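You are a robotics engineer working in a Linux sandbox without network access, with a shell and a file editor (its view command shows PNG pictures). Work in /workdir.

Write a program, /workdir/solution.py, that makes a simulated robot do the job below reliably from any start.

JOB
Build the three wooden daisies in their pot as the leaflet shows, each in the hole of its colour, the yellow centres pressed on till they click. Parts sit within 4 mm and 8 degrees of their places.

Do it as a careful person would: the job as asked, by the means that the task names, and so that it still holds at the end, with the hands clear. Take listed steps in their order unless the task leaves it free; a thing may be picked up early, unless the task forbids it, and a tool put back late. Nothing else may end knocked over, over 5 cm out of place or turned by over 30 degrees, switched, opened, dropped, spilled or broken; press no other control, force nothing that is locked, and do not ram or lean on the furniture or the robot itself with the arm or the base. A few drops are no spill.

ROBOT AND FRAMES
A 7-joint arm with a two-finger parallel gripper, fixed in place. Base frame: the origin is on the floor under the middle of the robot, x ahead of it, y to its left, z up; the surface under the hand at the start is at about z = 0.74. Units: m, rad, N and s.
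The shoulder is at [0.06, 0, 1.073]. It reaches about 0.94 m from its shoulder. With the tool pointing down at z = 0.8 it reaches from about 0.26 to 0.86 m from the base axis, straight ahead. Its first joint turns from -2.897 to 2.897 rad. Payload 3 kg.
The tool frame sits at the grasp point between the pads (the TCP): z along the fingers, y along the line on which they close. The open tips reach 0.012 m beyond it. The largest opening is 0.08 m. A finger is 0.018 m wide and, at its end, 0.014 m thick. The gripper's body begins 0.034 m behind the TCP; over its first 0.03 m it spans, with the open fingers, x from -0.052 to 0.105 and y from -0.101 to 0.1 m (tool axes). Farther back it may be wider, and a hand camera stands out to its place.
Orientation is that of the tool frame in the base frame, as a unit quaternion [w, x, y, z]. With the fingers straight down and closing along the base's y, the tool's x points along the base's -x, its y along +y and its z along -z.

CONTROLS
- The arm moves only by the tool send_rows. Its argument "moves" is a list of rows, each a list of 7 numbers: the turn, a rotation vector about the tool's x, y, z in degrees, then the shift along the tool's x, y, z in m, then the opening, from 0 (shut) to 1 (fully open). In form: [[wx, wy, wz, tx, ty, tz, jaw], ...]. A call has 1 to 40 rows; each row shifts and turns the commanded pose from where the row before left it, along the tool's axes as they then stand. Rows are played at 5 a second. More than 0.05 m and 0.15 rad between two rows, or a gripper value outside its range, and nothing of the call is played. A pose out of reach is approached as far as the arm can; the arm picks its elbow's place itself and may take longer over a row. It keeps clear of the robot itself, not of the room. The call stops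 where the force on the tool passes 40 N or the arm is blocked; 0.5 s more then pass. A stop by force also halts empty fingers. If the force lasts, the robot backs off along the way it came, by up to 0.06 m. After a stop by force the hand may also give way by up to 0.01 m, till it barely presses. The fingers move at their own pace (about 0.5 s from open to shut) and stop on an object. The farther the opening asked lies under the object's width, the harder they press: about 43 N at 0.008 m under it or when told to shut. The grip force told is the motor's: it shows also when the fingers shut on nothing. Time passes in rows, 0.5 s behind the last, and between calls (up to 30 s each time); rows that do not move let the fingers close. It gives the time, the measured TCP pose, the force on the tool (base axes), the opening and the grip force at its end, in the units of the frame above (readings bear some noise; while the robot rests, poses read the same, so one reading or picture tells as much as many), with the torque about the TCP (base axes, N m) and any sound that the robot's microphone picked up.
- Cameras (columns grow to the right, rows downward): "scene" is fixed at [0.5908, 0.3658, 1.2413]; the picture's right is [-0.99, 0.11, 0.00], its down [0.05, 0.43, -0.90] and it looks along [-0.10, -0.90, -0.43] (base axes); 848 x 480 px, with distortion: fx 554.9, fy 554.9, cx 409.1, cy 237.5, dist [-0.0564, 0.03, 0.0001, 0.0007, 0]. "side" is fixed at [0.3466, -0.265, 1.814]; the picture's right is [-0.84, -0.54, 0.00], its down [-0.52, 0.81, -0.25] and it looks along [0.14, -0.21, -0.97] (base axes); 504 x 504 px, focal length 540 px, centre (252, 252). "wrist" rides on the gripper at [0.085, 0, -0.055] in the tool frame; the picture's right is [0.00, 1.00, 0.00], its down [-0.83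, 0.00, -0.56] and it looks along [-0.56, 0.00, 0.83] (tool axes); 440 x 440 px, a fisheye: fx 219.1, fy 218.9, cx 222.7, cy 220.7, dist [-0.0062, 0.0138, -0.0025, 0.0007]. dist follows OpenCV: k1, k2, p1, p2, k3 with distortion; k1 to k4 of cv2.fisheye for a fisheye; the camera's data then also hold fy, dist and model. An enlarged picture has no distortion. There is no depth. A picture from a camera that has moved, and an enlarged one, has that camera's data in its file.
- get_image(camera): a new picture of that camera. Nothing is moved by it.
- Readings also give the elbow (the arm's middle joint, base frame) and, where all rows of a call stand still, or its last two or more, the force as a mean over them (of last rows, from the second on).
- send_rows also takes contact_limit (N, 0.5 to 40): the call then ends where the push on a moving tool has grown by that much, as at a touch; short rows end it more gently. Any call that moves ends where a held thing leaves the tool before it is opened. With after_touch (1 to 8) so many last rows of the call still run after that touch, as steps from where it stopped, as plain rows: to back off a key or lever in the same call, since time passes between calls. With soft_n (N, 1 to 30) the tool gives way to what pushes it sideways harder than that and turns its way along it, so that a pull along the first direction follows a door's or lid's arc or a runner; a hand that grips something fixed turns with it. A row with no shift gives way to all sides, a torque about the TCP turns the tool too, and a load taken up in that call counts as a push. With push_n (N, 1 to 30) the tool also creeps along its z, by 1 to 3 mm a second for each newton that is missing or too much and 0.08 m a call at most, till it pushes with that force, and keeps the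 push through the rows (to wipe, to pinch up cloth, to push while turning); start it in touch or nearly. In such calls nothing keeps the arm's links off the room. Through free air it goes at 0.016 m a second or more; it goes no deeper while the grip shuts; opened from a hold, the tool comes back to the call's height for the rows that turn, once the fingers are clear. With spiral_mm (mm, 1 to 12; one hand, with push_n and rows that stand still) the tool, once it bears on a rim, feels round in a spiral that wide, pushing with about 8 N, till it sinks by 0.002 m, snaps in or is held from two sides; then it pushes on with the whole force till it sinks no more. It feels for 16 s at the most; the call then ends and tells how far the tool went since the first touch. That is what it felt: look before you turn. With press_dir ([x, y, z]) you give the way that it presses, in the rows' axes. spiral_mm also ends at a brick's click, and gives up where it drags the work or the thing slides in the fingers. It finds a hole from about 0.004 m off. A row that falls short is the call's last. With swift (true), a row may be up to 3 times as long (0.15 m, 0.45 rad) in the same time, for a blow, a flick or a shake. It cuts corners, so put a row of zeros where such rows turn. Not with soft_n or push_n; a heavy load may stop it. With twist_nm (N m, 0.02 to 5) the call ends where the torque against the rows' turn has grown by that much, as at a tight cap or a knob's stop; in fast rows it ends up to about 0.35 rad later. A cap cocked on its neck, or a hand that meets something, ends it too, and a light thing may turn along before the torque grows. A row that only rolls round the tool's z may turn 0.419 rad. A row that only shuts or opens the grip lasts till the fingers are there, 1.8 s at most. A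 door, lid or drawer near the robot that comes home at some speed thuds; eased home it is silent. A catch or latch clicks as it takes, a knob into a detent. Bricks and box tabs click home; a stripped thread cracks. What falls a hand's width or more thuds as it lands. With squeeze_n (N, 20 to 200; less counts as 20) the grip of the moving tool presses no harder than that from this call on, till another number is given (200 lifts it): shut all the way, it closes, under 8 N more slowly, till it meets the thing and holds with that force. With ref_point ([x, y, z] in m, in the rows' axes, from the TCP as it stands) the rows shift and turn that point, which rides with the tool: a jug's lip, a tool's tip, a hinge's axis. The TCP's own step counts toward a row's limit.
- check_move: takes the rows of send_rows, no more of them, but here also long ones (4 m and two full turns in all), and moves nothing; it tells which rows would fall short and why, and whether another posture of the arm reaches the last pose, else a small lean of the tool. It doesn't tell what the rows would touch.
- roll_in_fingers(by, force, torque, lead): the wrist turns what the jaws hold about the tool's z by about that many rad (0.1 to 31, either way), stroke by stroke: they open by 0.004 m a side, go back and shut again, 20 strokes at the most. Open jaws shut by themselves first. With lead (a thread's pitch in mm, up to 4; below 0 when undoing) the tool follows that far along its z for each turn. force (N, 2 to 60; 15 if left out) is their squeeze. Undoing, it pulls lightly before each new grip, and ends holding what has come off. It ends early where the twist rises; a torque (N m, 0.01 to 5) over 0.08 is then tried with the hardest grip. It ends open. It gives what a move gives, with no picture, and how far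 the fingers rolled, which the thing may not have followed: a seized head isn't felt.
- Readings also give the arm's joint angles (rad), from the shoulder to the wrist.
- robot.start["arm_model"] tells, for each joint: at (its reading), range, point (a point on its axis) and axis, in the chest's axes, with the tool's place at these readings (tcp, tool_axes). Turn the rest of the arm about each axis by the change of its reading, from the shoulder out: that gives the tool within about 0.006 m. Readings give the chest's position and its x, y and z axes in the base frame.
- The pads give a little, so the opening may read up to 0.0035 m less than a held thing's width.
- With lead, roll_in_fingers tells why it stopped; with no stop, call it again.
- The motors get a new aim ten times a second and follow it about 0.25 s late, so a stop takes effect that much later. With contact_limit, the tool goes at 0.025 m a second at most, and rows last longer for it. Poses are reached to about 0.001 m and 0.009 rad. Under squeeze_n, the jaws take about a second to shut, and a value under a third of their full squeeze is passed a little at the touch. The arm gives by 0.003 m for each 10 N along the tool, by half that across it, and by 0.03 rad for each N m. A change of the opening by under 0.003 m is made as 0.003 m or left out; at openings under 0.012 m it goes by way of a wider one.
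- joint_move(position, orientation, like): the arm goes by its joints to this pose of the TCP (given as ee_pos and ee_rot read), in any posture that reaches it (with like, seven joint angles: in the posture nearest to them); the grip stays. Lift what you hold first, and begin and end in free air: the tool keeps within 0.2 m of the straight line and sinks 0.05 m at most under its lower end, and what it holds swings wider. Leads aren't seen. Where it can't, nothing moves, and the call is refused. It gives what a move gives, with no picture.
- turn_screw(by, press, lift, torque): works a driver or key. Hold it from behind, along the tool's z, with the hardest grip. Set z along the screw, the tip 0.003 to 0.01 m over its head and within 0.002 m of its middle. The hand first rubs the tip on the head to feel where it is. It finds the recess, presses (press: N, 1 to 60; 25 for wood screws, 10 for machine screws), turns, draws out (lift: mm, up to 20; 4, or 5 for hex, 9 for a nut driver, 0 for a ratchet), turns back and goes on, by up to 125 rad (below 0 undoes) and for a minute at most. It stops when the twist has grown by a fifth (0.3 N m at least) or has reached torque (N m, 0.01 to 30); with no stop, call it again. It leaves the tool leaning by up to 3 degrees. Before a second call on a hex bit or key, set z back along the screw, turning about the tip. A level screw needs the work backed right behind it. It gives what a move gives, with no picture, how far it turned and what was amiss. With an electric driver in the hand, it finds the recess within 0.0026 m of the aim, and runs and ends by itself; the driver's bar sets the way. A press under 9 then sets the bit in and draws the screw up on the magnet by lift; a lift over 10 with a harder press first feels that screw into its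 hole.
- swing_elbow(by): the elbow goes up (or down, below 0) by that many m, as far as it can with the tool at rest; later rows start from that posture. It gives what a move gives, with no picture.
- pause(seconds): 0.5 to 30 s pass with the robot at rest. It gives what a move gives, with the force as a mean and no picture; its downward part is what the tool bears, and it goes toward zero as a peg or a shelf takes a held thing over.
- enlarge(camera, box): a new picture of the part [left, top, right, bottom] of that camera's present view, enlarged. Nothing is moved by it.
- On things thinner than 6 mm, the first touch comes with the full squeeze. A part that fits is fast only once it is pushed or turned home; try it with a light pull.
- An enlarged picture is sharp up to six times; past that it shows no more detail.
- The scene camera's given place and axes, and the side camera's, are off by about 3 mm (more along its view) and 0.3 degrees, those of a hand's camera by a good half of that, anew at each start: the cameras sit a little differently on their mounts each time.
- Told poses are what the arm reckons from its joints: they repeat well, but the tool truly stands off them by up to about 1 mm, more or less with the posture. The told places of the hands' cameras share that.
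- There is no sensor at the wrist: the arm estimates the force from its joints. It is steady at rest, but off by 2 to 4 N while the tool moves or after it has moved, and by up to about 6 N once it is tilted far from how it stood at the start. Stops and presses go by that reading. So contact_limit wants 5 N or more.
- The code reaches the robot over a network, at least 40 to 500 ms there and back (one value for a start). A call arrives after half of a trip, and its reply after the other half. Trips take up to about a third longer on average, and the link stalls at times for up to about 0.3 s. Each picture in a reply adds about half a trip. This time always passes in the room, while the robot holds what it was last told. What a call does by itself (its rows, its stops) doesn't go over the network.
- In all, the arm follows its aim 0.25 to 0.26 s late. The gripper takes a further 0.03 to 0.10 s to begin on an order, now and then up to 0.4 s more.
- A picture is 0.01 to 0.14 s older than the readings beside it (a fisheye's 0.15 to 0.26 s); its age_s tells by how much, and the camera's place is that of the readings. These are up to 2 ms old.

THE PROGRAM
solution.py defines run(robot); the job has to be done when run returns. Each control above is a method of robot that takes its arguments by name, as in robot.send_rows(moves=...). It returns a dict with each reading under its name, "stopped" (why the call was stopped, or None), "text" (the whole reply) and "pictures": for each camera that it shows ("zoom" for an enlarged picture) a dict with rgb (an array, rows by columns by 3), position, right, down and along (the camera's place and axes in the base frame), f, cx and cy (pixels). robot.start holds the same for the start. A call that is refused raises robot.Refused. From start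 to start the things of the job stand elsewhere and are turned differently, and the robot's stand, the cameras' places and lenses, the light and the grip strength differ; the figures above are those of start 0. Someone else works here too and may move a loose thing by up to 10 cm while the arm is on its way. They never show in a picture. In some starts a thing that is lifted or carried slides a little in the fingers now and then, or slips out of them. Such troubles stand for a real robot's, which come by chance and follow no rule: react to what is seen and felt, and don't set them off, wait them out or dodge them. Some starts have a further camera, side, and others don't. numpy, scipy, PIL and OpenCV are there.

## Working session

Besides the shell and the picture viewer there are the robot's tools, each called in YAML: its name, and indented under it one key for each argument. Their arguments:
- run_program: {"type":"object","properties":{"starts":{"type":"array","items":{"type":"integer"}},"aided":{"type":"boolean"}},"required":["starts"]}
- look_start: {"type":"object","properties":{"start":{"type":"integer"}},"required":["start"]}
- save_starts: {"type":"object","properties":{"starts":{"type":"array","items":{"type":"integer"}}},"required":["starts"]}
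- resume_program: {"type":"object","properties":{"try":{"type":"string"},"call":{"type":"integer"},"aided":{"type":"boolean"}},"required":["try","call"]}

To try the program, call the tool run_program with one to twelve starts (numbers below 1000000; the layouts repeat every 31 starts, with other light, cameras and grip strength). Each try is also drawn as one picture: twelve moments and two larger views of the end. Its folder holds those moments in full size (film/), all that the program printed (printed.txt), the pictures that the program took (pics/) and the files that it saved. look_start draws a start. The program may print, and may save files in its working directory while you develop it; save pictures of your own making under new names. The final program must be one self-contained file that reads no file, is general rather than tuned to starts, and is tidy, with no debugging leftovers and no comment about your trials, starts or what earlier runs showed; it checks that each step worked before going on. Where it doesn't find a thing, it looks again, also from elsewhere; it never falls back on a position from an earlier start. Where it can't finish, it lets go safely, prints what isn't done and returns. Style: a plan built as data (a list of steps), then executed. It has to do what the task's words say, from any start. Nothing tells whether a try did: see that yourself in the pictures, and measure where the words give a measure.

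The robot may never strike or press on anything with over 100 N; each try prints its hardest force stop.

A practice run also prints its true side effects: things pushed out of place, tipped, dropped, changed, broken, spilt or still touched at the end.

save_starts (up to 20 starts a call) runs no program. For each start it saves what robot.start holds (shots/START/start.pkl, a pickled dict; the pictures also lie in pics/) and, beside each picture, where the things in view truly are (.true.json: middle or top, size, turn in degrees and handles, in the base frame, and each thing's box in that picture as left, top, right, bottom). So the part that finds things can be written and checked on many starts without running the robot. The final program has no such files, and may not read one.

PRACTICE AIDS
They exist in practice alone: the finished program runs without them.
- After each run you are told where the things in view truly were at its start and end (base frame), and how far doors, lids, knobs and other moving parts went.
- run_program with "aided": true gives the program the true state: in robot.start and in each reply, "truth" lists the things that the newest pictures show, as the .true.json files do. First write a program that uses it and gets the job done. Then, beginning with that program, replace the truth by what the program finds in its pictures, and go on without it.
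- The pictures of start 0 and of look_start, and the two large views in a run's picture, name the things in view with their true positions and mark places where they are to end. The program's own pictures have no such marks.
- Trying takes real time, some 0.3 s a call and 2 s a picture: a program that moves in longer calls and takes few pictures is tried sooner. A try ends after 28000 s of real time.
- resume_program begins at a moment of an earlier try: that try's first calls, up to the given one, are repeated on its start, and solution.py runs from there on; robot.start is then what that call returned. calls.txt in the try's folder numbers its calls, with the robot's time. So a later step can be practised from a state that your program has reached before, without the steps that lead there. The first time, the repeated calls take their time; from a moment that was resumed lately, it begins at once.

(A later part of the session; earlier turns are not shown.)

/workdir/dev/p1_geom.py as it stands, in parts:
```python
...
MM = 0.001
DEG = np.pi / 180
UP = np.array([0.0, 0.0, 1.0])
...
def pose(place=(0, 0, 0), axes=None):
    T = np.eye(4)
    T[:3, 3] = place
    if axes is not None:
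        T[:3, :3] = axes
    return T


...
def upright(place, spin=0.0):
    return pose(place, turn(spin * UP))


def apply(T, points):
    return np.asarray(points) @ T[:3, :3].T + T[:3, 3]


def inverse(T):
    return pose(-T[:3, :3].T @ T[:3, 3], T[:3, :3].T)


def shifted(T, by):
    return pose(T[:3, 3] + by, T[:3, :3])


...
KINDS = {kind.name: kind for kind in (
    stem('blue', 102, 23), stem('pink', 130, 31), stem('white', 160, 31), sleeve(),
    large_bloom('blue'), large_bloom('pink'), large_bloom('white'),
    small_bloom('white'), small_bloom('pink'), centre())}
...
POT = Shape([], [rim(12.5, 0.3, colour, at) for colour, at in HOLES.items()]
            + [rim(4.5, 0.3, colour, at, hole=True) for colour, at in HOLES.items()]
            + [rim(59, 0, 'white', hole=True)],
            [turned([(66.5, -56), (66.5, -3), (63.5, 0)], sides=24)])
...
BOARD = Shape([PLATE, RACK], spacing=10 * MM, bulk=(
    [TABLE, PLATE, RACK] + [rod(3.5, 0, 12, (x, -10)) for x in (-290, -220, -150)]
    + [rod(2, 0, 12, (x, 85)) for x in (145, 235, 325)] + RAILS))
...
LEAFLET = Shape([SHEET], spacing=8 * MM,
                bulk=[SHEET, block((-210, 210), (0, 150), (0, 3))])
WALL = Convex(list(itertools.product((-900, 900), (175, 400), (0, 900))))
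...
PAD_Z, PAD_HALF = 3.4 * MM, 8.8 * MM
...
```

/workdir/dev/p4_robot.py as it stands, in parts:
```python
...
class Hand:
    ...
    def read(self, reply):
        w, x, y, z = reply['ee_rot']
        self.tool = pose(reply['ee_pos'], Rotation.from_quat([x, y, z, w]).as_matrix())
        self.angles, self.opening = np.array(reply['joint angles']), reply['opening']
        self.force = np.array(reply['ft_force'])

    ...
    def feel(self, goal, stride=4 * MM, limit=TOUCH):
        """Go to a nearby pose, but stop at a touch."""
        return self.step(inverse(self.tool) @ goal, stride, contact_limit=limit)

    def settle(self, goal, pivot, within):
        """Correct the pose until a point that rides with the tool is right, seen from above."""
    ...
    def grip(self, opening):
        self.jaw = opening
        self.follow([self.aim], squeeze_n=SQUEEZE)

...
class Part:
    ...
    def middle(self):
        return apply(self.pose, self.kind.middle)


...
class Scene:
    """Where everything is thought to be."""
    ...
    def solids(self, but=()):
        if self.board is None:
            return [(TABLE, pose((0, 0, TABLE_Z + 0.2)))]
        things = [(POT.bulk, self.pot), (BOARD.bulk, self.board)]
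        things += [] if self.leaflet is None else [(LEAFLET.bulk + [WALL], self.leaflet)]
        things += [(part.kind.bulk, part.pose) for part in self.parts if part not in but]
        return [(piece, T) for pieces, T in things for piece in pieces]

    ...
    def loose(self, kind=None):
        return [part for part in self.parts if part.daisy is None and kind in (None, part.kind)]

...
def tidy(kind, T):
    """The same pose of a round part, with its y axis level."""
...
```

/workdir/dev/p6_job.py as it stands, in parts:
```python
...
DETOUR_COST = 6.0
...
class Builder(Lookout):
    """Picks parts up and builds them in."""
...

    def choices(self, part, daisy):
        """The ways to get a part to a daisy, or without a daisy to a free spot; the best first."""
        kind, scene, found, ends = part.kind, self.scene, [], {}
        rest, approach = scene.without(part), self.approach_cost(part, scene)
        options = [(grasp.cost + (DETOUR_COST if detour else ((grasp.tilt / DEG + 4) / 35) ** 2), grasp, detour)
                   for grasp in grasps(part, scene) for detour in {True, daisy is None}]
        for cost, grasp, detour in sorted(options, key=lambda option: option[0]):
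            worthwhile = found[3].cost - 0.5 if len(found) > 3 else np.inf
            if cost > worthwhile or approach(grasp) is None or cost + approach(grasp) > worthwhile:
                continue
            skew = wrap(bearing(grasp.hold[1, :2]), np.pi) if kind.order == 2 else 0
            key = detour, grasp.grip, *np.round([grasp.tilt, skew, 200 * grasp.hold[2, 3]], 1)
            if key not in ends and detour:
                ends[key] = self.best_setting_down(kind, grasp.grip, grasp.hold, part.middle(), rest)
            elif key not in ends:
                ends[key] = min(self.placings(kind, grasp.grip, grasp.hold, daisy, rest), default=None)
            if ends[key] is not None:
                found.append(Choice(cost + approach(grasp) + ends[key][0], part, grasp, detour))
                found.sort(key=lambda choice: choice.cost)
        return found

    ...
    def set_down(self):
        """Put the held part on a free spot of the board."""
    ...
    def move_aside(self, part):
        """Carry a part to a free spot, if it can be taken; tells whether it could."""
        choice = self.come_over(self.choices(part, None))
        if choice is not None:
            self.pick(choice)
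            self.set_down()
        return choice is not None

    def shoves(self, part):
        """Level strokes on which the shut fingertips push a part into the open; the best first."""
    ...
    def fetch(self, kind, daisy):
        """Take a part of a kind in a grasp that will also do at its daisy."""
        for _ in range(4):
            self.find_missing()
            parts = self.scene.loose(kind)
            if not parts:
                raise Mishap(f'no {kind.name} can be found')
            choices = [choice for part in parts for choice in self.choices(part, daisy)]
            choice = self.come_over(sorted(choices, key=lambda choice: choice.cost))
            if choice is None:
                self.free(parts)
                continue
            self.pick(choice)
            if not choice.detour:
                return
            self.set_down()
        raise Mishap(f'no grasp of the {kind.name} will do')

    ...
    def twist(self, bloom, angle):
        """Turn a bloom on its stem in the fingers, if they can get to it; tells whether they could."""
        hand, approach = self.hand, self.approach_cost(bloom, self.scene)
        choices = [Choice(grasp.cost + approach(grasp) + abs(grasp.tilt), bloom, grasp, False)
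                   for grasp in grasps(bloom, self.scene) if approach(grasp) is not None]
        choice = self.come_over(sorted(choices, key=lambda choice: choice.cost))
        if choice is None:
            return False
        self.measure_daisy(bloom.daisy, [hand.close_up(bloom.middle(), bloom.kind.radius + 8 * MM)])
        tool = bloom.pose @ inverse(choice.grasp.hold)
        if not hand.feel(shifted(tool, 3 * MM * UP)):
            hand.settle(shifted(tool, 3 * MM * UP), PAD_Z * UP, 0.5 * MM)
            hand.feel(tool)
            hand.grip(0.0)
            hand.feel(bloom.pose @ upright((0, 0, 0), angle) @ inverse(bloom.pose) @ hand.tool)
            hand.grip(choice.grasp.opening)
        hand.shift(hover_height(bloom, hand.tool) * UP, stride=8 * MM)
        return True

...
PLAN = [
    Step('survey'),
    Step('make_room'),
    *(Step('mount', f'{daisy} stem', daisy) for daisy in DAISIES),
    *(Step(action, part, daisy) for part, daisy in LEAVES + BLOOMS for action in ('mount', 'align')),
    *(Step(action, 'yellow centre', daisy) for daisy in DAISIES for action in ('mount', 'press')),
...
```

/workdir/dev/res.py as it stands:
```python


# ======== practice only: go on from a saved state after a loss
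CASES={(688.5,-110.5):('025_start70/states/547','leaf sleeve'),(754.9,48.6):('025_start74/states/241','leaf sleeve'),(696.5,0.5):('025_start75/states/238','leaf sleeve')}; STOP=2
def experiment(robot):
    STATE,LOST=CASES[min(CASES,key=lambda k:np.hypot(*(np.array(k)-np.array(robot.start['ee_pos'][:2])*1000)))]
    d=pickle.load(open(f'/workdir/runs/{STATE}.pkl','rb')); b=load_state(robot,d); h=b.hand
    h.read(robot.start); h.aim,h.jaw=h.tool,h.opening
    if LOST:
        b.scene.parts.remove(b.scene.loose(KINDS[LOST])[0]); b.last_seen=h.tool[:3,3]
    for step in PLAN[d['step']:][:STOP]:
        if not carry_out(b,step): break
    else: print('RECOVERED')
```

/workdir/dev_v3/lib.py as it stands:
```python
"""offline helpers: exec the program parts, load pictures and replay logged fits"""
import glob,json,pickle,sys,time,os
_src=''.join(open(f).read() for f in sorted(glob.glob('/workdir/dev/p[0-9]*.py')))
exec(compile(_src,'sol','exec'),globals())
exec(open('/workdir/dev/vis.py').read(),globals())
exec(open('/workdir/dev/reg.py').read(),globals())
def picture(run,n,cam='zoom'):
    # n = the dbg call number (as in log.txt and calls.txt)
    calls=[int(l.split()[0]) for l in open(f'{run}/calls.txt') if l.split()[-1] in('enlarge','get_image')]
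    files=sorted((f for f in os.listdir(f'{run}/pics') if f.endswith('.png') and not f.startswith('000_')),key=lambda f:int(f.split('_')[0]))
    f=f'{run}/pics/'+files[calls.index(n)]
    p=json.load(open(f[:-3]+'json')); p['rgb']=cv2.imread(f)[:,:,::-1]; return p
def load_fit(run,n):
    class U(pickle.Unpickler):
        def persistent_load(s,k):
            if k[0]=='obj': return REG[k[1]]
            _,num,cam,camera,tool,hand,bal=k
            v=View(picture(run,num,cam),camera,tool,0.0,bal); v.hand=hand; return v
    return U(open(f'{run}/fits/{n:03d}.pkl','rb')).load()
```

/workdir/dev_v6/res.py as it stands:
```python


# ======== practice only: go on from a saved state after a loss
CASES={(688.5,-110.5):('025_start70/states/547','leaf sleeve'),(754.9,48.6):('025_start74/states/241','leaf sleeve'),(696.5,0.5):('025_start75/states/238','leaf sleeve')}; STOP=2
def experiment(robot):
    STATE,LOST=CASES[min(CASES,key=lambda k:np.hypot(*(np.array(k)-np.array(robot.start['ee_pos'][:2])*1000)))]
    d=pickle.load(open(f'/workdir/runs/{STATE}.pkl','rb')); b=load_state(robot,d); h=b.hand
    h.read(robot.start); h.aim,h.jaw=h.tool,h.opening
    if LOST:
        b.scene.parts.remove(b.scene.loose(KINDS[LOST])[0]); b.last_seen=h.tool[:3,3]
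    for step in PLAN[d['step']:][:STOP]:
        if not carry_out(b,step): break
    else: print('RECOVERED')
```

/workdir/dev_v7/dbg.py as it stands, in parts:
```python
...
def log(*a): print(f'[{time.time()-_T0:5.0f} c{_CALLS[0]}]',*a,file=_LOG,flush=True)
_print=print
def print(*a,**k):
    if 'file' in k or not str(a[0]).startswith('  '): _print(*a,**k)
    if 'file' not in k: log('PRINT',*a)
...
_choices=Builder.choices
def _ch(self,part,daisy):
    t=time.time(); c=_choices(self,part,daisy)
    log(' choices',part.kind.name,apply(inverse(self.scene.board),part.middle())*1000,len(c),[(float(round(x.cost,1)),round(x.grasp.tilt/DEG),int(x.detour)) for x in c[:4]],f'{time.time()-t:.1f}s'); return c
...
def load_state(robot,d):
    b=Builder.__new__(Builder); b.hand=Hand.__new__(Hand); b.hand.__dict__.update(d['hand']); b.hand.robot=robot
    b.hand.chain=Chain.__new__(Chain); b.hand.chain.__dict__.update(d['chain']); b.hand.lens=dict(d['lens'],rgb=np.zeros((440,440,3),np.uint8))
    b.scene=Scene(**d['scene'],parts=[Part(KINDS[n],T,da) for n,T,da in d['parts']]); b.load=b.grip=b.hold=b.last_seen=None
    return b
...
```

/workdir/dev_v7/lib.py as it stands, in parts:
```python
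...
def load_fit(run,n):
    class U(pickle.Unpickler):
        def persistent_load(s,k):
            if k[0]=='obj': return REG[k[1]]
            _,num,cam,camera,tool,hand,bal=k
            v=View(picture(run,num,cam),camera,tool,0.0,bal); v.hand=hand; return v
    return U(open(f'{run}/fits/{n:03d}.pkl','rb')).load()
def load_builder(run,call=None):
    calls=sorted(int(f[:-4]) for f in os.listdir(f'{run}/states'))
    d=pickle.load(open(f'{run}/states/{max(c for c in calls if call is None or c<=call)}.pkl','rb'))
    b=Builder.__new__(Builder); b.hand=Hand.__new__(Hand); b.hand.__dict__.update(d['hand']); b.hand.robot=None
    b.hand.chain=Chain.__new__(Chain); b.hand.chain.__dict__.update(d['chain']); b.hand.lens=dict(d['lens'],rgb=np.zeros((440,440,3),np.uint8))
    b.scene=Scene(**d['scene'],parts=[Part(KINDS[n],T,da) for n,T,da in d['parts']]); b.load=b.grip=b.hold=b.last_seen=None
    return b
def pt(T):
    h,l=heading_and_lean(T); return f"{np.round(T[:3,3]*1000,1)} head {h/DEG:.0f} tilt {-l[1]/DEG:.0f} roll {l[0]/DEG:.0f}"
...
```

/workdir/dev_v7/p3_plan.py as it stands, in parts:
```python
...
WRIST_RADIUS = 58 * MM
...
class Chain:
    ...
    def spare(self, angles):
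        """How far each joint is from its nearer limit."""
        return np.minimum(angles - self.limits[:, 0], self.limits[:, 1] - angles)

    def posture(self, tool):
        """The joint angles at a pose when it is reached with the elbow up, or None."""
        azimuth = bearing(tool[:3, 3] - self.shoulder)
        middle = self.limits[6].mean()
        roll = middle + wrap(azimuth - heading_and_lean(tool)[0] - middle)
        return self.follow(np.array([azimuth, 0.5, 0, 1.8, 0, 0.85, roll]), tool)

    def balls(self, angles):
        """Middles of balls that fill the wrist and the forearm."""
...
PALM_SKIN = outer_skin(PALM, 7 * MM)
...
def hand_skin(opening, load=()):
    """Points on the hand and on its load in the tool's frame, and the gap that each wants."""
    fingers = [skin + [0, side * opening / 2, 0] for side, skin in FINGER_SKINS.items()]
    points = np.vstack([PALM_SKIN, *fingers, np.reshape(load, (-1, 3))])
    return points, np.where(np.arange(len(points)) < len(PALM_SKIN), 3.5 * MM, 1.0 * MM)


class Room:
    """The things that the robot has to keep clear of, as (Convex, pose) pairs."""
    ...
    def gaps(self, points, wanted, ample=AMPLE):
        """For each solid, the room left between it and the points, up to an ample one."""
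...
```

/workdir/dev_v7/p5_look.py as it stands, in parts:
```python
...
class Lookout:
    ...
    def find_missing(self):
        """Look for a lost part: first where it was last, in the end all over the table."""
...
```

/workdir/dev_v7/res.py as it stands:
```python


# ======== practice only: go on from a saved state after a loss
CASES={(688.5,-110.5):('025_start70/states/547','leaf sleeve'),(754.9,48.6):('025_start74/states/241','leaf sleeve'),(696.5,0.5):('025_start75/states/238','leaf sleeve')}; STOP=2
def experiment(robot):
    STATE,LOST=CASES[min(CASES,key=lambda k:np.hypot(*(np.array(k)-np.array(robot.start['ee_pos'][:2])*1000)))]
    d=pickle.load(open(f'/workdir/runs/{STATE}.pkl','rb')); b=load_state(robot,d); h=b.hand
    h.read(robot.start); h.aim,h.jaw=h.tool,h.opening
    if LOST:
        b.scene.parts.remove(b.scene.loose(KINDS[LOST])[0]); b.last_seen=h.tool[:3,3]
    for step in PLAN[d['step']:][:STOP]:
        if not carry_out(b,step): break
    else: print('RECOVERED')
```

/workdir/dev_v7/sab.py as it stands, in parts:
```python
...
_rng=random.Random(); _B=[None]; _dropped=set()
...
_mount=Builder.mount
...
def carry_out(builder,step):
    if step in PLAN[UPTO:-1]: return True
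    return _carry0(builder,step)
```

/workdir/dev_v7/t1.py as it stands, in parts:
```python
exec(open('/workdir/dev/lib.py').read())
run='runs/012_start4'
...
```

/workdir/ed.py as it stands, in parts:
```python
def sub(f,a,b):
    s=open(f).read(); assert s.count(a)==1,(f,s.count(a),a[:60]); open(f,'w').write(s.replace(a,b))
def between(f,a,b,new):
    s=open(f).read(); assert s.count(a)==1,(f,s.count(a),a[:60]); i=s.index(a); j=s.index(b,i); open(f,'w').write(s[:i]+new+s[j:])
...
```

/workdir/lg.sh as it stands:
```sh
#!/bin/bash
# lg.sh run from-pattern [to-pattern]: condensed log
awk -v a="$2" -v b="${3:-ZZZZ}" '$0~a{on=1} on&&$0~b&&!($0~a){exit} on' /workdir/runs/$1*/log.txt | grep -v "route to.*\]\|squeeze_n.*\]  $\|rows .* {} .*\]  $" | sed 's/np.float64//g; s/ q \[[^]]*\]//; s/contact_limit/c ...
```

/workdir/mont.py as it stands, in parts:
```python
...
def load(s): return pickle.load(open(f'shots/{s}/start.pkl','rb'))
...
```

```bash
cd /workdir && python3 - <<'E'
from ed import *
S='/workdir/dev/sab.py'
between(S,"        self.misspin=(name","Builder.mount=_smount","""        self.misspin=(name.endswith(('sleeve','bloom')) and _rng.random()<MISSPIN)*_rng.choice([-1,1])*_rng.uniform(7,35 if name=='leaf sleeve' else 18)*DEG
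        if self.misspin: log('SABOTAGE spin',name,self.misspin/DEG); _print('SABOTAGE spin',name,round(self.misspin/DEG))
    _mount(self,name,daisy)
_thread=Builder.thread; _seat=Scene.seat
def _sthread(self,daisy):
    Scene.seat=lambda sc,kind,d:_seat(sc,kind,d)@upright((0,0,0),self.misspin)
    try: _thread(self,daisy)
    finally: Scene.seat=_seat
Builder.thread=_sthread
""")
open('/workdir/dev/res.py','w').write('''

# ======== practice only: go on from a saved state
def experiment(robot):
    d=pickle.load(open('/workdir/runs/030_start103/states/240.pkl','rb')); b=load_state(robot,d); h=b.hand
    h.read(robot.start); h.aim,h.jaw=h.tool,h.opening; b.misspin=0
    for step in PLAN[d['step']:]:
        if not carry_out(b,step): break
    else: print('RECOVERED')
''')
E
sed -i "s/^DROP=.*/DROP={'stem':0,'sleeve':0,'bloom':0,'centre':0}; MISSPIN=0.8; SALT=5; UPTO=99/" dev/sab.py
cat dev/sab.py dev/res.py > /tmp/x.py; sed -i 's/d=pickle.load(open/_B[0]=None; d=pickle.load(open/' /tmp/x.py; dev/build.sh dbg /tmp/x.py
```

```text
2409 solution.py
```

resume_program:
  try: "030_start103"
  call: 240
  aided: true

```text
start 103: the program ran to its end; ended at 1137 s after 399 calls; force stops 0; side effects: none; picture: runs/031_start103/film.png
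truly, at the start (base frame, m): short stem middle [0.8, 0.12, 0.804], turned -90.0 degrees; leaf sleeve middle [0.759, 0.101, 0.762], turned -118.0 degrees; large blue bloom middle [0.839, -0.103, 0.756], turned 89.0 degrees; medium stem middle [0.8, 0.19, 0.818], turned -90.0 degrees; leaf sleeve middle [0.817, 0.074, 0.762], turned -137.0 degrees; large pink bloom middle [0.832, -0.298, 0.756], turned -2.0 degrees; small white bloom middle [0.685, -0.19, 0.759], turned -90.0 degrees; long stem middle [0.8, 0.26, 0.833], turned -90.0 degrees; leaf sleeve middle [0.756, 0.245, 0.762], turned -117.0 degrees; large white bloom middle [0.751, -0.378, 0.756], turned -123.0 degrees; small pink bloom middle [0.685, -0.275, 0.759], turned -90.0 degrees; daisy centre middle [0.576, -0.052, 0.756], turned 174.0 degrees; daisy centre middle [0.548, 0.225, 0.756], turned 173.0 degrees; daisy centre middle [0.61, 0.236, 0.756], turned -49.0 degrees
truly, at the end (base frame, m): short stem middle [0.66, -0.065, 0.832], turned -179.0 degrees; leaf sleeve middle [0.72, -0.03, 0.818], turned 30.0 degrees; large blue bloom middle [0.66, -0.065, 0.867], turned 90.0 degrees; medium stem middle [0.66, 0.005, 0.846], turned -132.0 degrees; leaf sleeve middle [0.66, 0.005, 0.818], turned -29.0 degrees; large pink bloom middle [0.66, 0.005, 0.887], turned 66.0 degrees; small white bloom middle [0.66, 0.005, 0.898], turned -135.0 degrees; long stem middle [0.72, -0.03, 0.861], turned -177.0 degrees; leaf sleeve middle [0.66, -0.064, 0.818], turned -89.0 degrees; large white bloom middle [0.72, -0.029, 0.917], turned -118.0 degrees; small pink bloom middle [0.72, -0.03, 0.928], turned -45.0 degrees; daisy centre middle [0.72, -0.03, 0.94], turned 165.0 degrees; daisy centre middle [0.66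, -0.065, 0.882], turned -84.0 degrees; daisy centre middle [0.66, 0.005, 0.91], turned -93.0 degrees; daisy pot middle [0.68, -0.03, 0.777], turned -90.0 degrees; daisy work board middle [0.7, -0.03, 0.756], turned -90.0 degrees
shove leaf sleeve 17
shove leaf sleeve 115
shove leaf sleeve 78
mount the leaf sleeve of the white daisy: no grasp of the leaf sleeve will do
SABOTAGE spin large blue bloom 15
SABOTAGE spin large pink bloom -17
SABOTAGE spin large white bloom 8
SABOTAGE spin small white bloom -14
SABOTAGE spin small pink bloom -9
RECOVERED
```

```bash
cd /workdir && W=200 ./lg.sh 031_start103 "STEP align the large blue" "STEP mount the small white" | grep -v "nudge\|reached\|choices" | head -70; grep "shoves\|choices leaf" runs/031_start103/log.txt | cut -c1-200
```

```text
[ 789 c124] === STEP align the large blue bloom of the blue daisy
[ 797 c125] swing [660.6 -65.1 908.6] None
[ 800 c128] fit#27 measure_daisy large blue bloom n=1 score 0.65 [660.4 -64.4 859. ] lean 0.1 spin -75.3 moved [ 0.08 -0.07 -0.13] [-0.14 0.02 0.01] err [-0.62 -0.4 -0.96] (yaw 105.0 tilt 0)
[ 801 c129] rows 7 {'cl': 6} -> [660.6 -64.4 875.4] F [-0.3, -0.3, 2.0] open 0.0625 0.1 
[ 802 c130] rows 1 {'cl': 6} -> [660.6 -64.5 873.3] F [-0.1, -0.4, 2.3] open 0.0625 0.0 
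[ 813 c132] rows 5 {'cl': 6} -> [660.7 -64.9 873.5] F [-0.6, 0.5, 1.1] open 0.0508 34.9 
[ 822 c138] fit#28 measure_spin large blue bloom n=2 score 0.70 [659.9 -65. 859.2] lean 0.3 spin -89.5 moved [-0.44 -0.59 -0. ] [ 0.03 0.28 -14.16] err [-0.05 -0.02 -0.82] (yaw 90.0 tilt 0)
[ 822 c138] === STEP mount the large pink bloom of the pink daisy
[ 822 c138] SABOTAGE spin large pink bloom -16.6960631474049
[ 831 c141] fit#29 refit large pink bloom n=1 score 0.66 [ 832.4 -297.7 747.8] lean 0.0 spin 34.2 moved [ 1.14 0. -0.23] [-0.01 -0.02 -0.1 ] err [ 0.42 0.33 -1.17] (yaw -2.0 tilt 0)
[ 831 c141] fit#30 refit large pink bloom n=1 score 0.66 [ 832.4 -297.7 747.9] lean 0.0 spin 34.2 moved [ 0.19 -0.01 -0.16] [ 0. -0. 0.] err [ 0.37 0.33 -1.14] (yaw -2.0 tilt 0)
[ 833 c143] rows 6 {'cl': 6} -> [ 832.5 -297.9 768. ] F [0.0, -1.9, 3.3] open 0.0617 0.1 
[ 835 c146] rows 1 {'cl': 6} -> [ 831.6 -297.9 764.3] F [-1.0, -1.1, 2.6] open 0.0617 0.1 
[ 846 c149] fit#31 measure_hold large pink bloom held n=1 score 0.55 [ 3.6 0.13 15.64] moved [ 0.25 0.12 -0.28] [ 0.23 -0.19 0.45] err [ 0.14 0.26 -1.68] (yaw -2.0 tilt 0)
[ 867 c153] fit#32 measure_hold large pink bloom held n=1 score 0.52 [ 3.59 0.05 15.67] moved [-0.01 -0.08 0.03] [-0.12 0.26 -0.31] err [ 0.52 0.1 -0.22] (yaw 37.0 tilt 0)
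[ 869 c154] fit#33 measure_daisy pink stem n=2 score 0.64 [661.3 5.4 780.4] lean 0.4 spin -89.5 moved [1.12 0.13 0. ] [0.37 0.18 0. ] err [ 0.9 0.24 -0.56] (yaw -135.0 tilt 0)
[ 872 c155] rows 3 {'cl': 6} -> [660.4 4.7 929.5] F [0.3, -1.6, 2.2] open 0.0506 34.3 
[ 876 c157] rows 5 {'cl': 6} -> [659.8 4.6 918.8] F [-0.4, -0.9, 2.2] open 0.0506 34.9 
[ 882 c158] rows 9 {'cl': 6} -> [660.1 3.8 895. ] F [-0.5, 1.2, 4.4] open 0.0506 35.3 
[ 887 c161] fit#34 find_on_seat large pink bloom n=1 score 0.64 [660.3 4.5 879.3] lean 0.3 spin -106.7 moved [ 0.1 -0.85 -0.18] [ 0.06 0.26 -16.72] err [ 0.3 0.42 -0.74] (yaw 37.0 tilt 0)
[ 888 c161] === STEP align the large pink bloom of the pink daisy
[ 899 c164] fit#35 measure_daisy large pink bloom n=1 score 0.66 [660. 4. 879.2] lean 0.1 spin -106.6 moved [-0.18 -1.34 -0.23] [0.06 0.09 0.04] err [ 0.01 -0.04 -0.79] (yaw 37.0 tilt 0)
[ 901 c165] rows 7 {'cl': 6} -> [659.9 3.6 895.6] F [-1.9, 0.4, 3.0] open 0.0626 0.0 
[ 902 c166] rows 1 {'cl': 6} -> [659.7 3.7 893.5] F [-1.8, 0.0, 3.0] open 0.0626 0.0 
[ 913 c168] rows 5 {'cl': 6} -> [659.5 3.7 893.6] F [-2.1, -0.3, 2.7] open 0.0506 35.0 
[ 922 c174] fit#36 measure_spin large pink bloom n=2 score 0.72 [659.6 4.2 879.2] lean 0.3 spin -90.0 moved [-0.41 0.07 -0.22] [-0.02 -0.4 16.69] err [-0.39 0.15 -0.79] (yaw 54.0 tilt 0)
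[ 922 c174] === STEP mount the large white bloom of the white daisy
[ 922 c174] SABOTAGE spin large white bloom 8.029893816817602
[ 928 c177] fit#37 refit large white bloom n=1 score 0.73 [ 750.8 -377.6 747.9] lean 0.1 spin 20.7 moved [ 0.45 0.32 -0.08] [ 0.09 -0.1 0.03] err [-0.18 0.42 -1.05] (yaw -123.0 tilt 0)
[ 928 c177] fit#38 refit large white bloom n=1 score 0.73 [ 750.8 -377.6 748. ] lean 0.0 spin 20.7 moved [ 0.01 -0.01 -0.03] [ 0. -0. -0.02] err [-0.21 0.4 -1.01] (yaw -123.0 tilt 0)
[ 930 c179] rows 5 {'cl': 6} -> [ 751.3 -377.7 766.6] F [-0.6, -0.5, 2.6] open 0.0616 0.0 
[ 934 c184] rows 2 {'cl': 6} -> [ 750.4 -377.6 762.2] F [0.0, -0.3, 1.2] open 0.0616 0.1 
[ 944 c187] fit#39 measure_hold large white bloom held n=1 score 0.63 [-0.25 -0. 14.04] moved [-0.14 -0. 0.02] [ 0.19 -0.17 -0.04] err [-0.31 0.12 -1.12] (yaw -123.0 tilt 0)
[ 967 c193] fit#40 measure_hold large white bloom held n=1 score 0.56 [-0.34 0.08 14.12] moved [-0.1 0.08 0.08] [0.07 0.17 0.15] err [ 0.06 -0.44 -0.65] (yaw -118.0 tilt 0)
[ 969 c194] fit#41 measure_daisy white stem n=2 score 0.72 [720.6 -29.9 780.4] lean 0.2 spin -90.0 moved [ 0.38 -0.42 0. ] [0.15 0.12 0. ] err [ 0.43 -0.05 -0.61] (yaw -180.0 tilt 0)
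[ 972 c195] rows 4 {'cl': 6} -> [719.8 -30.1 958. ] F [0.4, 0.7, 1.3] open 0.0508 35.0 
[ 975 c196] rows 6 {'cl': 6} -> [720.1 -30.2 947.2] F [-0.5, -0.1, 2.5] open 0.0508 35.0 
[ 981 c197] rows 9 {'cl': 6} -> [720. -29.7 922.8] F [-0.1, 1.1, 4.9] open 0.0508 35.2 
[ 987 c200] fit#42 find_on_seat large white bloom n=1 score 0.67 [720. -29.2 909.1] lean 0.3 spin -82.2 moved [-0.24 0.23 -0.32] [ 0.23 -0.11 7.74] err [-0.02 -0.22 -0.93] (yaw -118.0 tilt 0)
[ 987 c200] === STEP align the large white bloom of the white daisy
[ 998 c203] fit#43 measure_daisy large white bloom n=1 score 0.64 [719.8 -29.2 909.3] lean 0.1 spin -82.1 moved [-0.42 0.28 -0.1 ] [ 0.04 -0.13 0.09] err [-0.18 -0.17 -0.72] (yaw -118.0 tilt 0)
[ 999 c204] rows 7 {'cl': 6} -> [720.5 -29. 926.4] F [-1.8, -1.8, 2.7] open 0.0598 0.1 
[ 1001 c207] rows 1 {'cl': 6} -> [719.9 -28.9 923.8] F [-0.7, 0.8, 1.6] open 0.0598 0.1 
[ 1012 c209] rows 3 {'cl': 6} -> [719.9 -29.2 923.7] F [-1.3, 0.9, 2.7] open 0.0508 34.5 
[ 1021 c215] fit#44 measure_spin large white bloom n=2 score 0.72 [719.5 -29.5 909. ] lean 0.1 spin -89.7 moved [-0.35 -0.27 -0.38] [-0.1 0.21 -7.51] err [-0.5 -0.46 -0.99] (yaw -126.0 tilt 0)
[  395 c0]  choices leaf sleeve [-69.24  83.21   8.2 ] 0 [] 0.5s
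[  410 c2]  shoves leaf sleeve [773.9  48.3 756.6] lean 89.5 spin 39.0 17 ('[811.2  18.  765.1] head 50 tilt -15 roll 0', array([-65.88,  55.28,   0.  ])) 10.5s
[  467 c16]  choices leaf sleeve [-117.82   22.44    8.41] 0 [] 0.4s
[  491 c18]  shoves leaf sleeve [711.7  95.5 756.4] lean 89.8 spin 49.9 115 ('[764.5  90.4 767.3] head 30 tilt -0 roll -18', array([-86.,   0.,   0.])) 12.6s
[  547 c30]  choices leaf sleeve [-113.55  -42.51    8.55] 0 [] 0.4s
[  569 c32]  shoves leaf sleeve [645.1  87.7 756.2] lean 90.5 spin 67.0 78 ('[694.   85.3 765.1] head 120 tilt -15 roll 0', array([-16.,   0.,   0.])) 9.8s
[  612 c44]  choices leaf sleeve [-111.46  -50.69    8.24] 3 [(21.3, -120, 1), (21.3, -120, 1), (23.4, -128, 1)] 0.6s
[  654 c59]  choices leaf sleeve [ 139.71 -125.25    7.94] 24 [(15.1, -105, 1), (15.3, -112, 1), (15.4, -98, 1), (15.5, 105, 1)] 1.8s
[  676 c73]  choices leaf sleeve [ 139.92 -125.85    8.17] 23 [(14.5, -60, 0), (14.9, -98, 1), (15.0, -105, 1), (15.0, -68, 1)] 1.8s
```

```bash
cd /workdir && python3 - <<'E'
from ed import *
sub(J,"""        tool = bloom.pose @ inverse(choice.grasp.hold)
        if not hand.feel(shifted(tool, 3 * MM * UP)):
            hand.settle(shifted(tool, 3 * MM * UP), PAD_Z * UP, 0.5 * MM)
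            hand.feel(tool)
            hand.grip(0.0)
            hand.feel(bloom.pose @ upright((0, 0, 0), angle) @ inverse(bloom.pose) @ hand.tool)
            hand.grip(choice.grasp.opening)
""","""
        def tool_at(lift, spin):
            return bloom.pose @ upright(lift * MM * UP, spin) @ inverse(choice.grasp.hold)

        if not hand.feel(tool_at(3, 0.0)):
            hand.settle(tool_at(3, 0.0), PAD_Z * UP, 0.5 * MM)
            hand.feel(tool_at(0, 0.0))
            hand.grip(0.0)
            for lift, spin in ((3, 0.0), (3, angle), (0.5, angle)):   # clear of the part under it
                hand.feel(tool_at(lift, spin))
            hand.grip(choice.grasp.opening)
""")
sub(J,"""    def choices(self, part, daisy):
""","""    def choices(self, part, daisy, detour_cost=DETOUR_COST):
""")
sub(J,"""        options = [(grasp.cost + (DETOUR_COST if detour else ((grasp.tilt / DEG + 4) / 35) ** 2), grasp, detour)
                   for grasp in grasps(part, scene) for detour in {True, daisy is None}]
""","""        options = [(grasp.cost + (detour_cost if detour else ((grasp.tilt / DEG + 4) / 35) ** 2),
                    grasp, detour) for grasp in grasps(part, scene) for detour in {True, daisy is None}]
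""")
sub(J,"""        for _ in range(4):
            self.find_missing()
""","""        detour_cost = DETOUR_COST
        for _ in range(6):
            self.find_missing()
""")
sub(J,"for choice in self.choices(part, daisy)]","for choice in self.choices(part, daisy, detour_cost)]")
sub(J,"""                return
            self.set_down()
        raise""","""                return
            self.set_down()
            detour_cost += DETOUR_COST
        raise""")
sub(D,"def _ch(self,part,daisy):\n    t=time.time(); c=_choices(self,part,daisy)","def _ch(self,part,daisy,*a):\n    t=time.time(); c=_choices(self,part,daisy,*a)")
E
cat dev/sab.py dev/res.py > /tmp/x.py; sed -i 's/d=pickle.load(open/_B[0]=None; d=pickle.load(open/' /tmp/x.py; dev/build.sh dbg /tmp/x.py
```

```text
2415 solution.py
```

resume_program:
  try: "030_start103"
  call: 240
  aided: true

```text
start 103: the program ran to its end; ended at 1757 s after 474 calls; force stops 0; side effects: none; picture: runs/032_start103/film.png
truly, at the start (base frame, m): short stem middle [0.8, 0.12, 0.804], turned -90.0 degrees; leaf sleeve middle [0.759, 0.101, 0.762], turned -118.0 degrees; large blue bloom middle [0.839, -0.103, 0.756], turned 89.0 degrees; medium stem middle [0.8, 0.19, 0.818], turned -90.0 degrees; leaf sleeve middle [0.817, 0.074, 0.762], turned -137.0 degrees; large pink bloom middle [0.832, -0.298, 0.756], turned -2.0 degrees; small white bloom middle [0.685, -0.19, 0.759], turned -90.0 degrees; long stem middle [0.8, 0.26, 0.833], turned -90.0 degrees; leaf sleeve middle [0.756, 0.245, 0.762], turned -117.0 degrees; large white bloom middle [0.751, -0.378, 0.756], turned -123.0 degrees; small pink bloom middle [0.685, -0.275, 0.759], turned -90.0 degrees; daisy centre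 middle [0.576, -0.052, 0.756], turned 174.0 degrees; daisy centre middle [0.548, 0.225, 0.756], turned 173.0 degrees; daisy centre middle [0.61, 0.236, 0.756], turned -49.0 degrees
truly, at the end (base frame, m): short stem middle [0.66, -0.065, 0.832], turned -179.0 degrees; leaf sleeve middle [0.842, -0.074, 0.757], turned -116.0 degrees; large blue bloom middle [0.574, 0.107, 0.756], turned 162.0 degrees; medium stem middle [0.66, 0.005, 0.846], turned -135.0 degrees; leaf sleeve middle [0.66, 0.005, 0.818], turned -29.0 degrees; large pink bloom middle [0.832, -0.298, 0.756], turned -2.0 degrees; small white bloom middle [0.685, -0.19, 0.759], turned -90.0 degrees; long stem middle [0.72, -0.03, 0.861], turned -180.0 degrees; leaf sleeve middle [0.66, -0.064, 0.818], turned -89.0 degrees; large white bloom middle [0.751, -0.378, 0.756], turned -123.0 degrees; small pink bloom middle [0.685, -0.275, 0.759], turned -90.0 degrees; daisy centre middle [0.576, -0.052, 0.756], turned 174.0 degrees; daisy centre middle [0.548, 0.225, 0.756], turned 173.0 degrees; daisy centre middle [0.61, 0.236, 0.756], turned -49.0 degrees; daisy leaflet middle [0.985, -0.022, 0.873], turned -90.0 degrees; daisy pot middle [0.68, -0.03, 0.777], turned -90.0 degrees
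SABOTAGE spin leaf sleeve -15
shove leaf sleeve 16
shove leaf sleeve 114
shove leaf sleeve 46
shove leaf sleeve 141
shove leaf sleeve 131
mount the leaf sleeve of the white daisy: no grasp of the leaf sleeve will do
mount the leaf sleeve of the white daisy: the arm stopped on its way: stopped in row 24: the held thing left the tool; the commanded pose is now the measured one
shove leaf sleeve 13
shove leaf sleeve 8
shove leaf sleeve 5
shove leaf sleeve 6
shove leaf sleeve 6
shove leaf sleeve 6
mount the leaf sleeve of the white daisy: no grasp of the leaf sleeve will do
shove leaf sleeve 6
shove leaf sleeve 5
shove leaf sleeve 6
shove leaf sleeve 5
shove leaf sleeve 5
shove leaf sleeve 6
mount the leaf sleeve of the white daisy: no grasp of the leaf sleeve will do
shove leaf sleeve 5
shove leaf sleeve 9
shove leaf sleeve 7
shove leaf sleeve 4
shove leaf sleeve 0
mount the leaf sleeve of the white daisy: no leaf sleeve can be reached
shove leaf sleeve 0
mount the leaf sleeve of the white daisy: no leaf sleeve can be reached
shove leaf sleeve 0
mount the leaf sleeve of the white daisy: no leaf sleeve can be reached
shove leaf sleeve 0
mount the leaf sleeve of the white daisy: no leaf sleeve can be reached
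shove leaf sleeve 0
mount the leaf sleeve of the white daisy: no leaf sleeve can be reached
shove leaf sleeve 0
mount the leaf sleeve of the white daisy: no leaf sleeve can be reached
```

```bash
cd /workdir && W=190 ./lg.sh 032_start103 "STEP" | grep -v "nudge\|reached\|ident\|measure_spin" | head -75
```

```text
[ 0 c0] === STEP mount the leaf sleeve of the white daisy
[ 0 c0] SABOTAGE spin leaf sleeve -15.100381968920047
[ 0 c0] choices leaf sleeve [-69.24 83.21 8.2 ] 0 [] 0.4s
[ 6 c2] fit#1 refit leaf sleeve n=1 score 0.54 [774. 48.3 756.5] lean 89.6 spin 39.2 moved [-0.12 -0.21 0.29] [-0.26 -0.03 -0.01] err [-0.73 0.26 -0.44] (yaw -141.0 tilt 90)
[ 16 c2] shoves leaf sleeve [774. 48.3 756.5] lean 89.6 spin 39.2 16 ('[811.3 18. 765.1] head 50 tilt -15 roll 0', array([-65.88, 55.28, 0. ])) 9.9s
[ 27 c5] rows 8 {'cl': 6} -> [810.5 18.1 765.1] F [0.0, -1.9, 2.2] open 0.0 27.8 
[ 42 c7] rows 18 {'cl': 6} -> [744.7 73.8 765.1] F [-0.3, -1.6, 0.6] open 0.0 27.8 
[ 71 c15] fit#2 refit leaf sleeve n=2 score 0.56 [711.2 95.9 756.3] lean 90.6 spin 50.1 moved [ 0.05 0.01 -0.19] [-0.04 0.04 0.05] err [-0.81 -0.41 -0.87] (yaw -130.0 tilt 90)
[ 71 c15] choices leaf sleeve [-118.41 22.04 8.12] 0 [] 0.3s
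[ 82 c17] fit#4 refit leaf sleeve n=1 score 0.53 [711.2 96. 756.5] lean 90.1 spin 50.3 moved [0.04 0.09 0.24] [-0.49 -0.03 0.2 ] err [-0.78 -0.32 -0.52] (yaw -130.0 tilt 90)
[ 94 c17] shoves leaf sleeve [711.2 96. 756.5] lean 90.1 spin 50.3 114 ('[764.1 90.9 767.3] head 30 tilt -0 roll -18', array([-86., 0., 0.])) 11.7s
[ 105 c20] rows 8 {'cl': 6} -> [764.7 90.1 766.8] F [-1.7, -0.1, 1.8] open 0.0 27.5 
[ 121 c22] rows 18 {'cl': 6} -> [678.5 91.9 766.2] F [-0.7, -0.2, 0.9] open 0.0 27.3 
[ 150 c30] fit#5 refit leaf sleeve n=2 score 0.52 [645.8 78.2 756.2] lean 90.1 spin 87.6 moved [-0. 0.03 0.02] [-0.03 -0.06 0.08] err [-0.26 -0.39 -0.84] (yaw -93.0 tilt 90)
[ 150 c30] choices leaf sleeve [-108.48 -40.42 8.15] 0 [] 0.3s
[ 163 c32] fit#7 refit leaf sleeve n=1 score 0.61 [646.7 78.4 756. ] lean 90.5 spin 87.2 moved [ 0.91 0.16 -0.19] [ 0.46 -0.03 -0.37] err [ 0.65 -0.23 -1.12] (yaw -93.0 tilt 90)
[ 173 c32] shoves leaf sleeve [646.7 78.4 756. ] lean 90.5 spin 87.2 46 ('[699. 83. 766.1] head 60 tilt -30 roll 0', array([-56., 0., 0.])) 9.3s
[ 183 c35] rows 8 {'cl': 6} -> [698.6 83.2 766.6] F [-2.9, 0.3, 1.7] open 0.0 26.5 
[ 194 c36] rows 12 {'cl': 6} -> [641.7 83. 766.1] F [-0.9, -1.0, -1.7] open 0.0 27.3 
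[ 223 c44] fit#8 refit leaf sleeve n=2 score 0.54 [599.3 69.3 756.3] lean 89.8 spin 107.9 moved [-0.01 0. 0.12] [ 0.02 -0. -0.01] err [-0.4 0.4 -0.69] (yaw -72.0 tilt 90)
[ 223 c44] choices leaf sleeve [-104.31 -87.56 8.3 ] 0 [] 0.4s
[ 236 c46] fit#10 refit leaf sleeve n=1 score 0.60 [599.6 69.2 756.2] lean 90.4 spin 107.5 moved [ 0.29 -0.11 -0.05] [ 0.63 -0.25 -0.16] err [-0.09 0.23 -0.88] (yaw -72.0 tilt 90)
[ 251 c46] shoves leaf sleeve [599.6 69.2 756.2] lean 90.4 spin 107.5 141 ('[639.6 96.5 763.2] head -50 tilt -0 roll 0', array([-65.88, -55.28, 0. ])) 14.9s
[ 264 c49] rows 8 {'cl': 6} -> [638.9 96.5 762.8] F [0.0, -0.2, 1.8] open 0.0 26.8 
[ 284 c54] rows 18 {'cl': 6} -> [572.3 41. 763.8] F [-0.4, 0.3, 0.4] open 0.0 27.6 
[ 311 c62] fit#11 refit leaf sleeve n=2 score 0.55 [546.1 11. 756.3] lean 90.2 spin 130.9 moved [ 0. -0.01 0.02] [-0. 0.02 0.24] err [ 0. -0.55 -0.71] (yaw -50.0 tilt 90)
[ 311 c62] choices leaf sleeve [ -50.41 -143.2 8.27] 0 [] 0.3s
[ 324 c64] fit#13 refit leaf sleeve n=1 score 0.54 [546.3 10.8 755.8] lean 90.1 spin 129.6 moved [ 0.19 -0.19 -0.49] [-0.1 -0.1 -1.21] err [ 0.2 -0.75 -1.18] (yaw -50.0 tilt 90)
[ 333 c64] shoves leaf sleeve [546.3 10.8 755.8] lean 90.1 spin 129.6 131 ('[575.5 52.6 763.2] head -0 tilt -0 roll 0', array([ -8. , -13.86, 0. ])) 8.7s
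[ 342 c67] rows 8 {'cl': 6} -> [574.9 53.1 763.2] F [-1.8, -0.7, 4.8] open 0.0 27.3 
[ 346 c69] rows 4 {'cl': 6} -> [565.6 39.1 763.5] F [-1.1, -1.1, 1.0] open 0.0 27.8 
[ 372 c77] fit#14 refit leaf sleeve n=2 score 0.53 [544.5 3.5 756.1] lean 89.8 spin 130.0 moved [ 0.02 -0. -0.1 ] [-0. 0.01 -0.02] err [-0.53 -0.19 -0.86] (yaw -50.0 tilt 90)
[ 372 c77] choices leaf sleeve [ -42.77 -144.74 8.12] 2 [(29.6, 128, 1), (30.2, 128, 1)] 0.4s
[ 386 c80] fit#16 refit leaf sleeve n=1 score 0.57 [545.2 3.9 756.7] lean 90.2 spin 129.5 moved [0.65 0.42 0.58] [ 0.4 -0.34 -0.13] err [ 0.17 0.17 -0.37] (yaw -50.0 tilt 90)
[ 388 c82] rows 6 {'cl': 6} -> [559.1 15.6 769.5] F [-0.4, -0.1, 2.9] open 0.0653 0.2 
[ 389 c83] rows 2 {'cl': 6} -> [559. 15.6 765.7] F [-0.7, 0.7, 3.4] open 0.0653 0.0 
[ 395 c86] fit#17 measure_hold leaf sleeve held n=1 score 0.66 [21.03 -0.1 -3.28] moved [ 1. -0.1 0.37] [-0.61 0.3 0.15] err [ 0.43 0.93 -0.68] (yaw -50.0 tilt 90)
[ 400 c88] rows 6 {'cl': 6} -> [ 578.7 -167.7 766.5] F [2.3, -1.4, 4.2] open 0.0541 34.8 
[ 404 c91] fit#18 refit leaf sleeve n=1 score 0.59 [ 562.9 -177.3 756.4] lean 90.3 spin 120.1 moved [-0.27 0.17 0.36] [ 0.3 -0.14 -0.4 ] err [ 0.11 0.19 -0.69] (yaw -60.0 tilt 90)
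[ 404 c91] PRINT mount the leaf sleeve of the white daisy: no grasp of the leaf sleeve will do
[ 407 c92] choices leaf sleeve [ 139.86 -125.26 8.29] 26 [(15.6, 90, 1), (15.7, 98, 1), (15.9, 82, 1), (15.9, 105, 1)] 1.7s
[ 412 c95] fit#19 refit leaf sleeve n=1 score 0.62 [ 562.3 -177.5 756.3] lean 90.6 spin 120.0 moved [-0.52 -0.12 -0.08] [ 0.27 0.07 -0.16] err [-0.42 0.08 -0.83] (yaw -60.0 tilt 90)
[ 414 c97] rows 6 {'cl': 6} -> [ 580.6 -167.2 766.3] F [0.1, 0.1, 1.8] open 0.0641 0.1 
[ 415 c98] rows 2 {'cl': 6} -> [ 580.4 -167. 761.4] F [-1.1, -1.0, 4.1] open 0.0641 0.1 
[ 422 c101] fit#20 measure_hold leaf sleeve held n=1 score 0.64 [21.13 -0.08 5.88] moved [ 0.65 -0.04 0.29] [-0.02 0.18 0.34] err [-0.1 0.25 -0.86] (yaw -60.0 tilt 90)
[ 431 c103] rows 5 {'cl': 6} -> [ 565.9 -171.2 763.4] F [-2.1, -2.1, 2.5] open 0.0542 35.2 
[ 436 c106] fit#21 refit leaf sleeve n=1 score 0.62 [ 586.6 -170.5 756. ] lean 90.1 spin -90.0 moved [-0.75 0.43 -0.01] [ 0.13 0.29 -0.85] err [-0.38 0.41 -1.02] (yaw 90.0 tilt 90)
[ 438 c106] choices leaf sleeve [ 139.64 -125.75 7.96] 22 [(14.6, -60, 0), (15.2, -60, 0), (20.8, -90, 1), (20.8, -98, 1)] 1.5s
[ 444 c109] fit#22 refit leaf sleeve n=1 score 0.63 [ 587.1 -171. 756.3] lean 89.7 spin -89.7 moved [ 0.49 -0.5 0.32] [-0.42 -0.04 0.36] err [ 0.11 -0.07 -0.61] (yaw 90.0 tilt 90)
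[ 447 c111] rows 6 {'cl': 6} -> [ 564.4 -170.3 769.6] F [-1.6, -1.6, 2.1] open 0.0642 0.0 
[ 453 c119] rows 1 {'cl': 6} -> [ 564.3 -171.6 766.3] F [1.0, -1.9, 3.1] open 0.0642 0.1 
[ 458 c122] fit#23 measure_hold leaf sleeve held n=1 score 0.72 [-14.71 0.03 20.3 ] moved [0.35 0.03 0.41] [-0.09 0.16 0.12] err [-0.28 -0.63 -0.38] (yaw 91.0 tilt 90)
[ 469 c123] rows 24 {} -> [697.7 -83. 995.3] F [-0.9, -0.4, 3.7] open 0.0 24.8 stopped in row 24: the held thing left the tool; the commanded pose is now the measured one thud
[ 469 c123] PRINT mount the leaf sleeve of the white daisy: the arm stopped on its way: stopped in row 24: the held thing left the tool; the commanded pose is now the measured one
[ 511 c144] fit#26 refit leaf sleeve n=2 score 0.59 [798.1 -40.2 755.1] lean 89.4 spin 145.8 moved [ 0.04 -0.01 -0.06] [ 0.04 -0.01 -0.02] err [ 0.43 -0.48 -1.77] (yaw -34.0 tilt 90)
[ 511 c144] choices leaf sleeve [ -1.27 106.18 7.21] 0 [] 0.3s
[ 515 c146] fit#28 refit leaf sleeve n=1 score 0.56 [797.3 -40.3 755.6] lean 89.7 spin 146.4 moved [-0.83 -0.09 0.53] [ 0.34 -0.02 0.67] err [-0.4 -0.58 -1.33] (yaw -34.0 tilt 90)
[ 529 c146] shoves leaf sleeve [797.3 -40.3 755.6] lean 89.7 spin 146.4 13 ('[766.5 8.3 769. ] head -158 tilt 15 roll 18', array([ 42.9, -36. , 0. ])) 13.6s
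[ 545 c149] rows 8 {'cl': 6} -> [766.6 7.9 768.4] F [-1.2, 1.1, 1.1] open 0.0 27.7 
[ 555 c150] rows 12 {'cl': 6} -> [809.9 -26.6 767.6] F [-2.4, 1.5, 0.2] open 0.0 26.7 
[ 572 c158] fit#29 refit leaf sleeve n=2 score 0.56 [817. -50.5 756.3] lean 90.3 spin 99.1 moved [ 0.03 0. -0.04] [ 0.15 -0.01 0.03] err [-0.14 -0.28 -0.8 ] (yaw -80.0 tilt 90)
[ 573 c158] choices leaf sleeve [ 17.56 130.59 8.18] 0 [] 0.3s
[ 577 c160] fit#31 refit leaf sleeve n=1 score 0.60 [817.4 -50.6 756.1] lean 90.6 spin 99.0 moved [ 0.32 -0.15 -0.16] [ 0.32 -0.09 -0.04] err [ 0.17 -0.46 -1.03] (yaw -80.0 tilt 90)
[ 592 c160] shoves leaf sleeve [817.4 -50.6 756.1] lean 90.6 spin 99.0 8 ('[822.7 5. 767.3] head -20 tilt -0 roll -18', array([ 4.51, -25.61, 0. ])) 15.7s
[ 607 c163] rows 8 {'cl': 6} -> [823.1 5.2 767.3] F [-1.6, -1.9, 1.2] open 0.0 28.0 
[ 611 c164] rows 6 {'cl': 6} -> [827.2 -20.2 766.5] F [-1.3, 0.5, -1.0] open 0.0 27.8 
[ 625 c172] fit#32 refit leaf sleeve n=2 score 0.57 [819.5 -53.6 756.5] lean 90.6 spin 88.0 moved [0. 0. 0.02] [ 0.07 -0.02 -0.11] err [-0.48 0.06 -0.65] (yaw -91.0 tilt 90)
[ 625 c172] choices leaf sleeve [ 23.21 133.25 8.34] 0 [] 0.4s
[ 630 c174] fit#34 refit leaf sleeve n=1 score 0.58 [819.5 -53.7 756.1] lean 90.6 spin 88.2 moved [-0.04 -0.15 -0.42] [0.02 0.05 0.13] err [-0.53 -0.08 -1.07] (yaw -91.0 tilt 90)
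[ 646 c174] shoves leaf sleeve [819.5 -53.7 756.1] lean 90.6 spin 88.2 5 ('[825.3 -2.6 767.3] head -20 tilt -0 roll -18', array([ 4.51, -25.61, 0. ])) 16.0s
[ 661 c177] rows 8 {'cl': 6} -> [825.3 -1.7 767.8] F [-1.7, -1.8, 0.3] open 0.0 26.8 
[ 672 c186] rows 6 {'cl': 6} -> [830.2 -28.2 767.4] F [-1.0, 1.8, -0.4] open 0.0 26.9 
[ 686 c194] fit#35 refit leaf sleeve n=2 score 0.56 [821.7 -57.6 756.7] lean 90.7 spin 77.6 moved [-0.02 0.03 0.03] [-0.02 -0.07 -0.06] err [-0.59 -0.38 -0.42] (yaw -102.0 tilt 90)
[ 686 c194] choices leaf sleeve [ 29.65 135.13 8.56] 0 [] 0.4s
[ 691 c196] fit#37 refit leaf sleeve n=1 score 0.60 [821.6 -58. 756.5] lean 90.7 spin 77.8 moved [-0.09 -0.35 -0.23] [0. 0.07 0.07] err [-0.68 -0.71 -0.65] (yaw -102.0 tilt 90)
```

```bash
cd /workdir && cat > /tmp/t.py <<'E'
exec(open('dev/lib.py').read())
run='runs/032_start103'
b=load_builder(run,0); sc=b.scene; ch=b.hand.chain
part=sc.loose(KINDS['leaf sleeve'])[0]
def name(piece):
    for k,kind in KINDS.items():
        if piece in kind.bulk: return k
    return 'pot' if piece in POT.bulk else 'leaflet' if piece in LEAFLET.bulk else 'wall' if piece is WALL else 'board%d'%BOARD.bulk.index(piece)
def why(tool,opening,rise,solids):
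    room=Room(solids); pts,w=hand_skin(opening); out=[]
    for h in np.linspace(0,rise,int(rise/0.015)+2):
        for lab,sl in (('palm',slice(0,len(PALM_SKIN))),('fing',slice(len(PALM_SKIN),None))):
            g=room.gaps(apply(tool,pts[sl])+h*UP,w[sl])
            out+=[f'{lab}-{name(solids[i][0])} {g[i]*1000:.0f}' for i in np.flatnonzero(g<0)]
        if out: return out
    low=ch.posture(tool)
    if low is None: return ['ik']
    sp=ch.spare(low); g=room.gaps(ch.balls(low),WRIST_RADIUS+0.012,0.024)
    return [f'spare{i} {sp[i]:.2f}' for i in range(7) if sp[i]<(0.15 if i==6 else 0.04)]+[f'arm-{name(solids[i][0])} {g[i]*1000:.0f}' for i in np.flatnonzero(g<0)]
for n in (4,7,10,13):
    part.pose=tidy(part.kind,load_fit(run,n)['result'])
    print(n,np.round(apply(inverse(sc.board),part.middle())*1000))
    for g in grasps(part,sc):
        if g.opening<0.063 and round(g.tilt/DEG)%15==0:
            tool=part.pose@inverse(g.hold); print('  ',round(g.tilt/DEG),pt(tool),why(tool,g.opening,0.03,sc.solids([part])))
E
python3 /tmp/t.py
```

```text
Traceback (most recent call last):
  File "/tmp/t.py", line 21, in <module>
    part.pose=tidy(part.kind,load_fit(run,n)['result'])
                             ~~~~~~~~^^^^^^^
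  File "<string>", line 19, in load_fit
  File "<string>", line 18, in persistent_load
  File "<string>", line 11, in picture
ValueError: 17 is not in list
```

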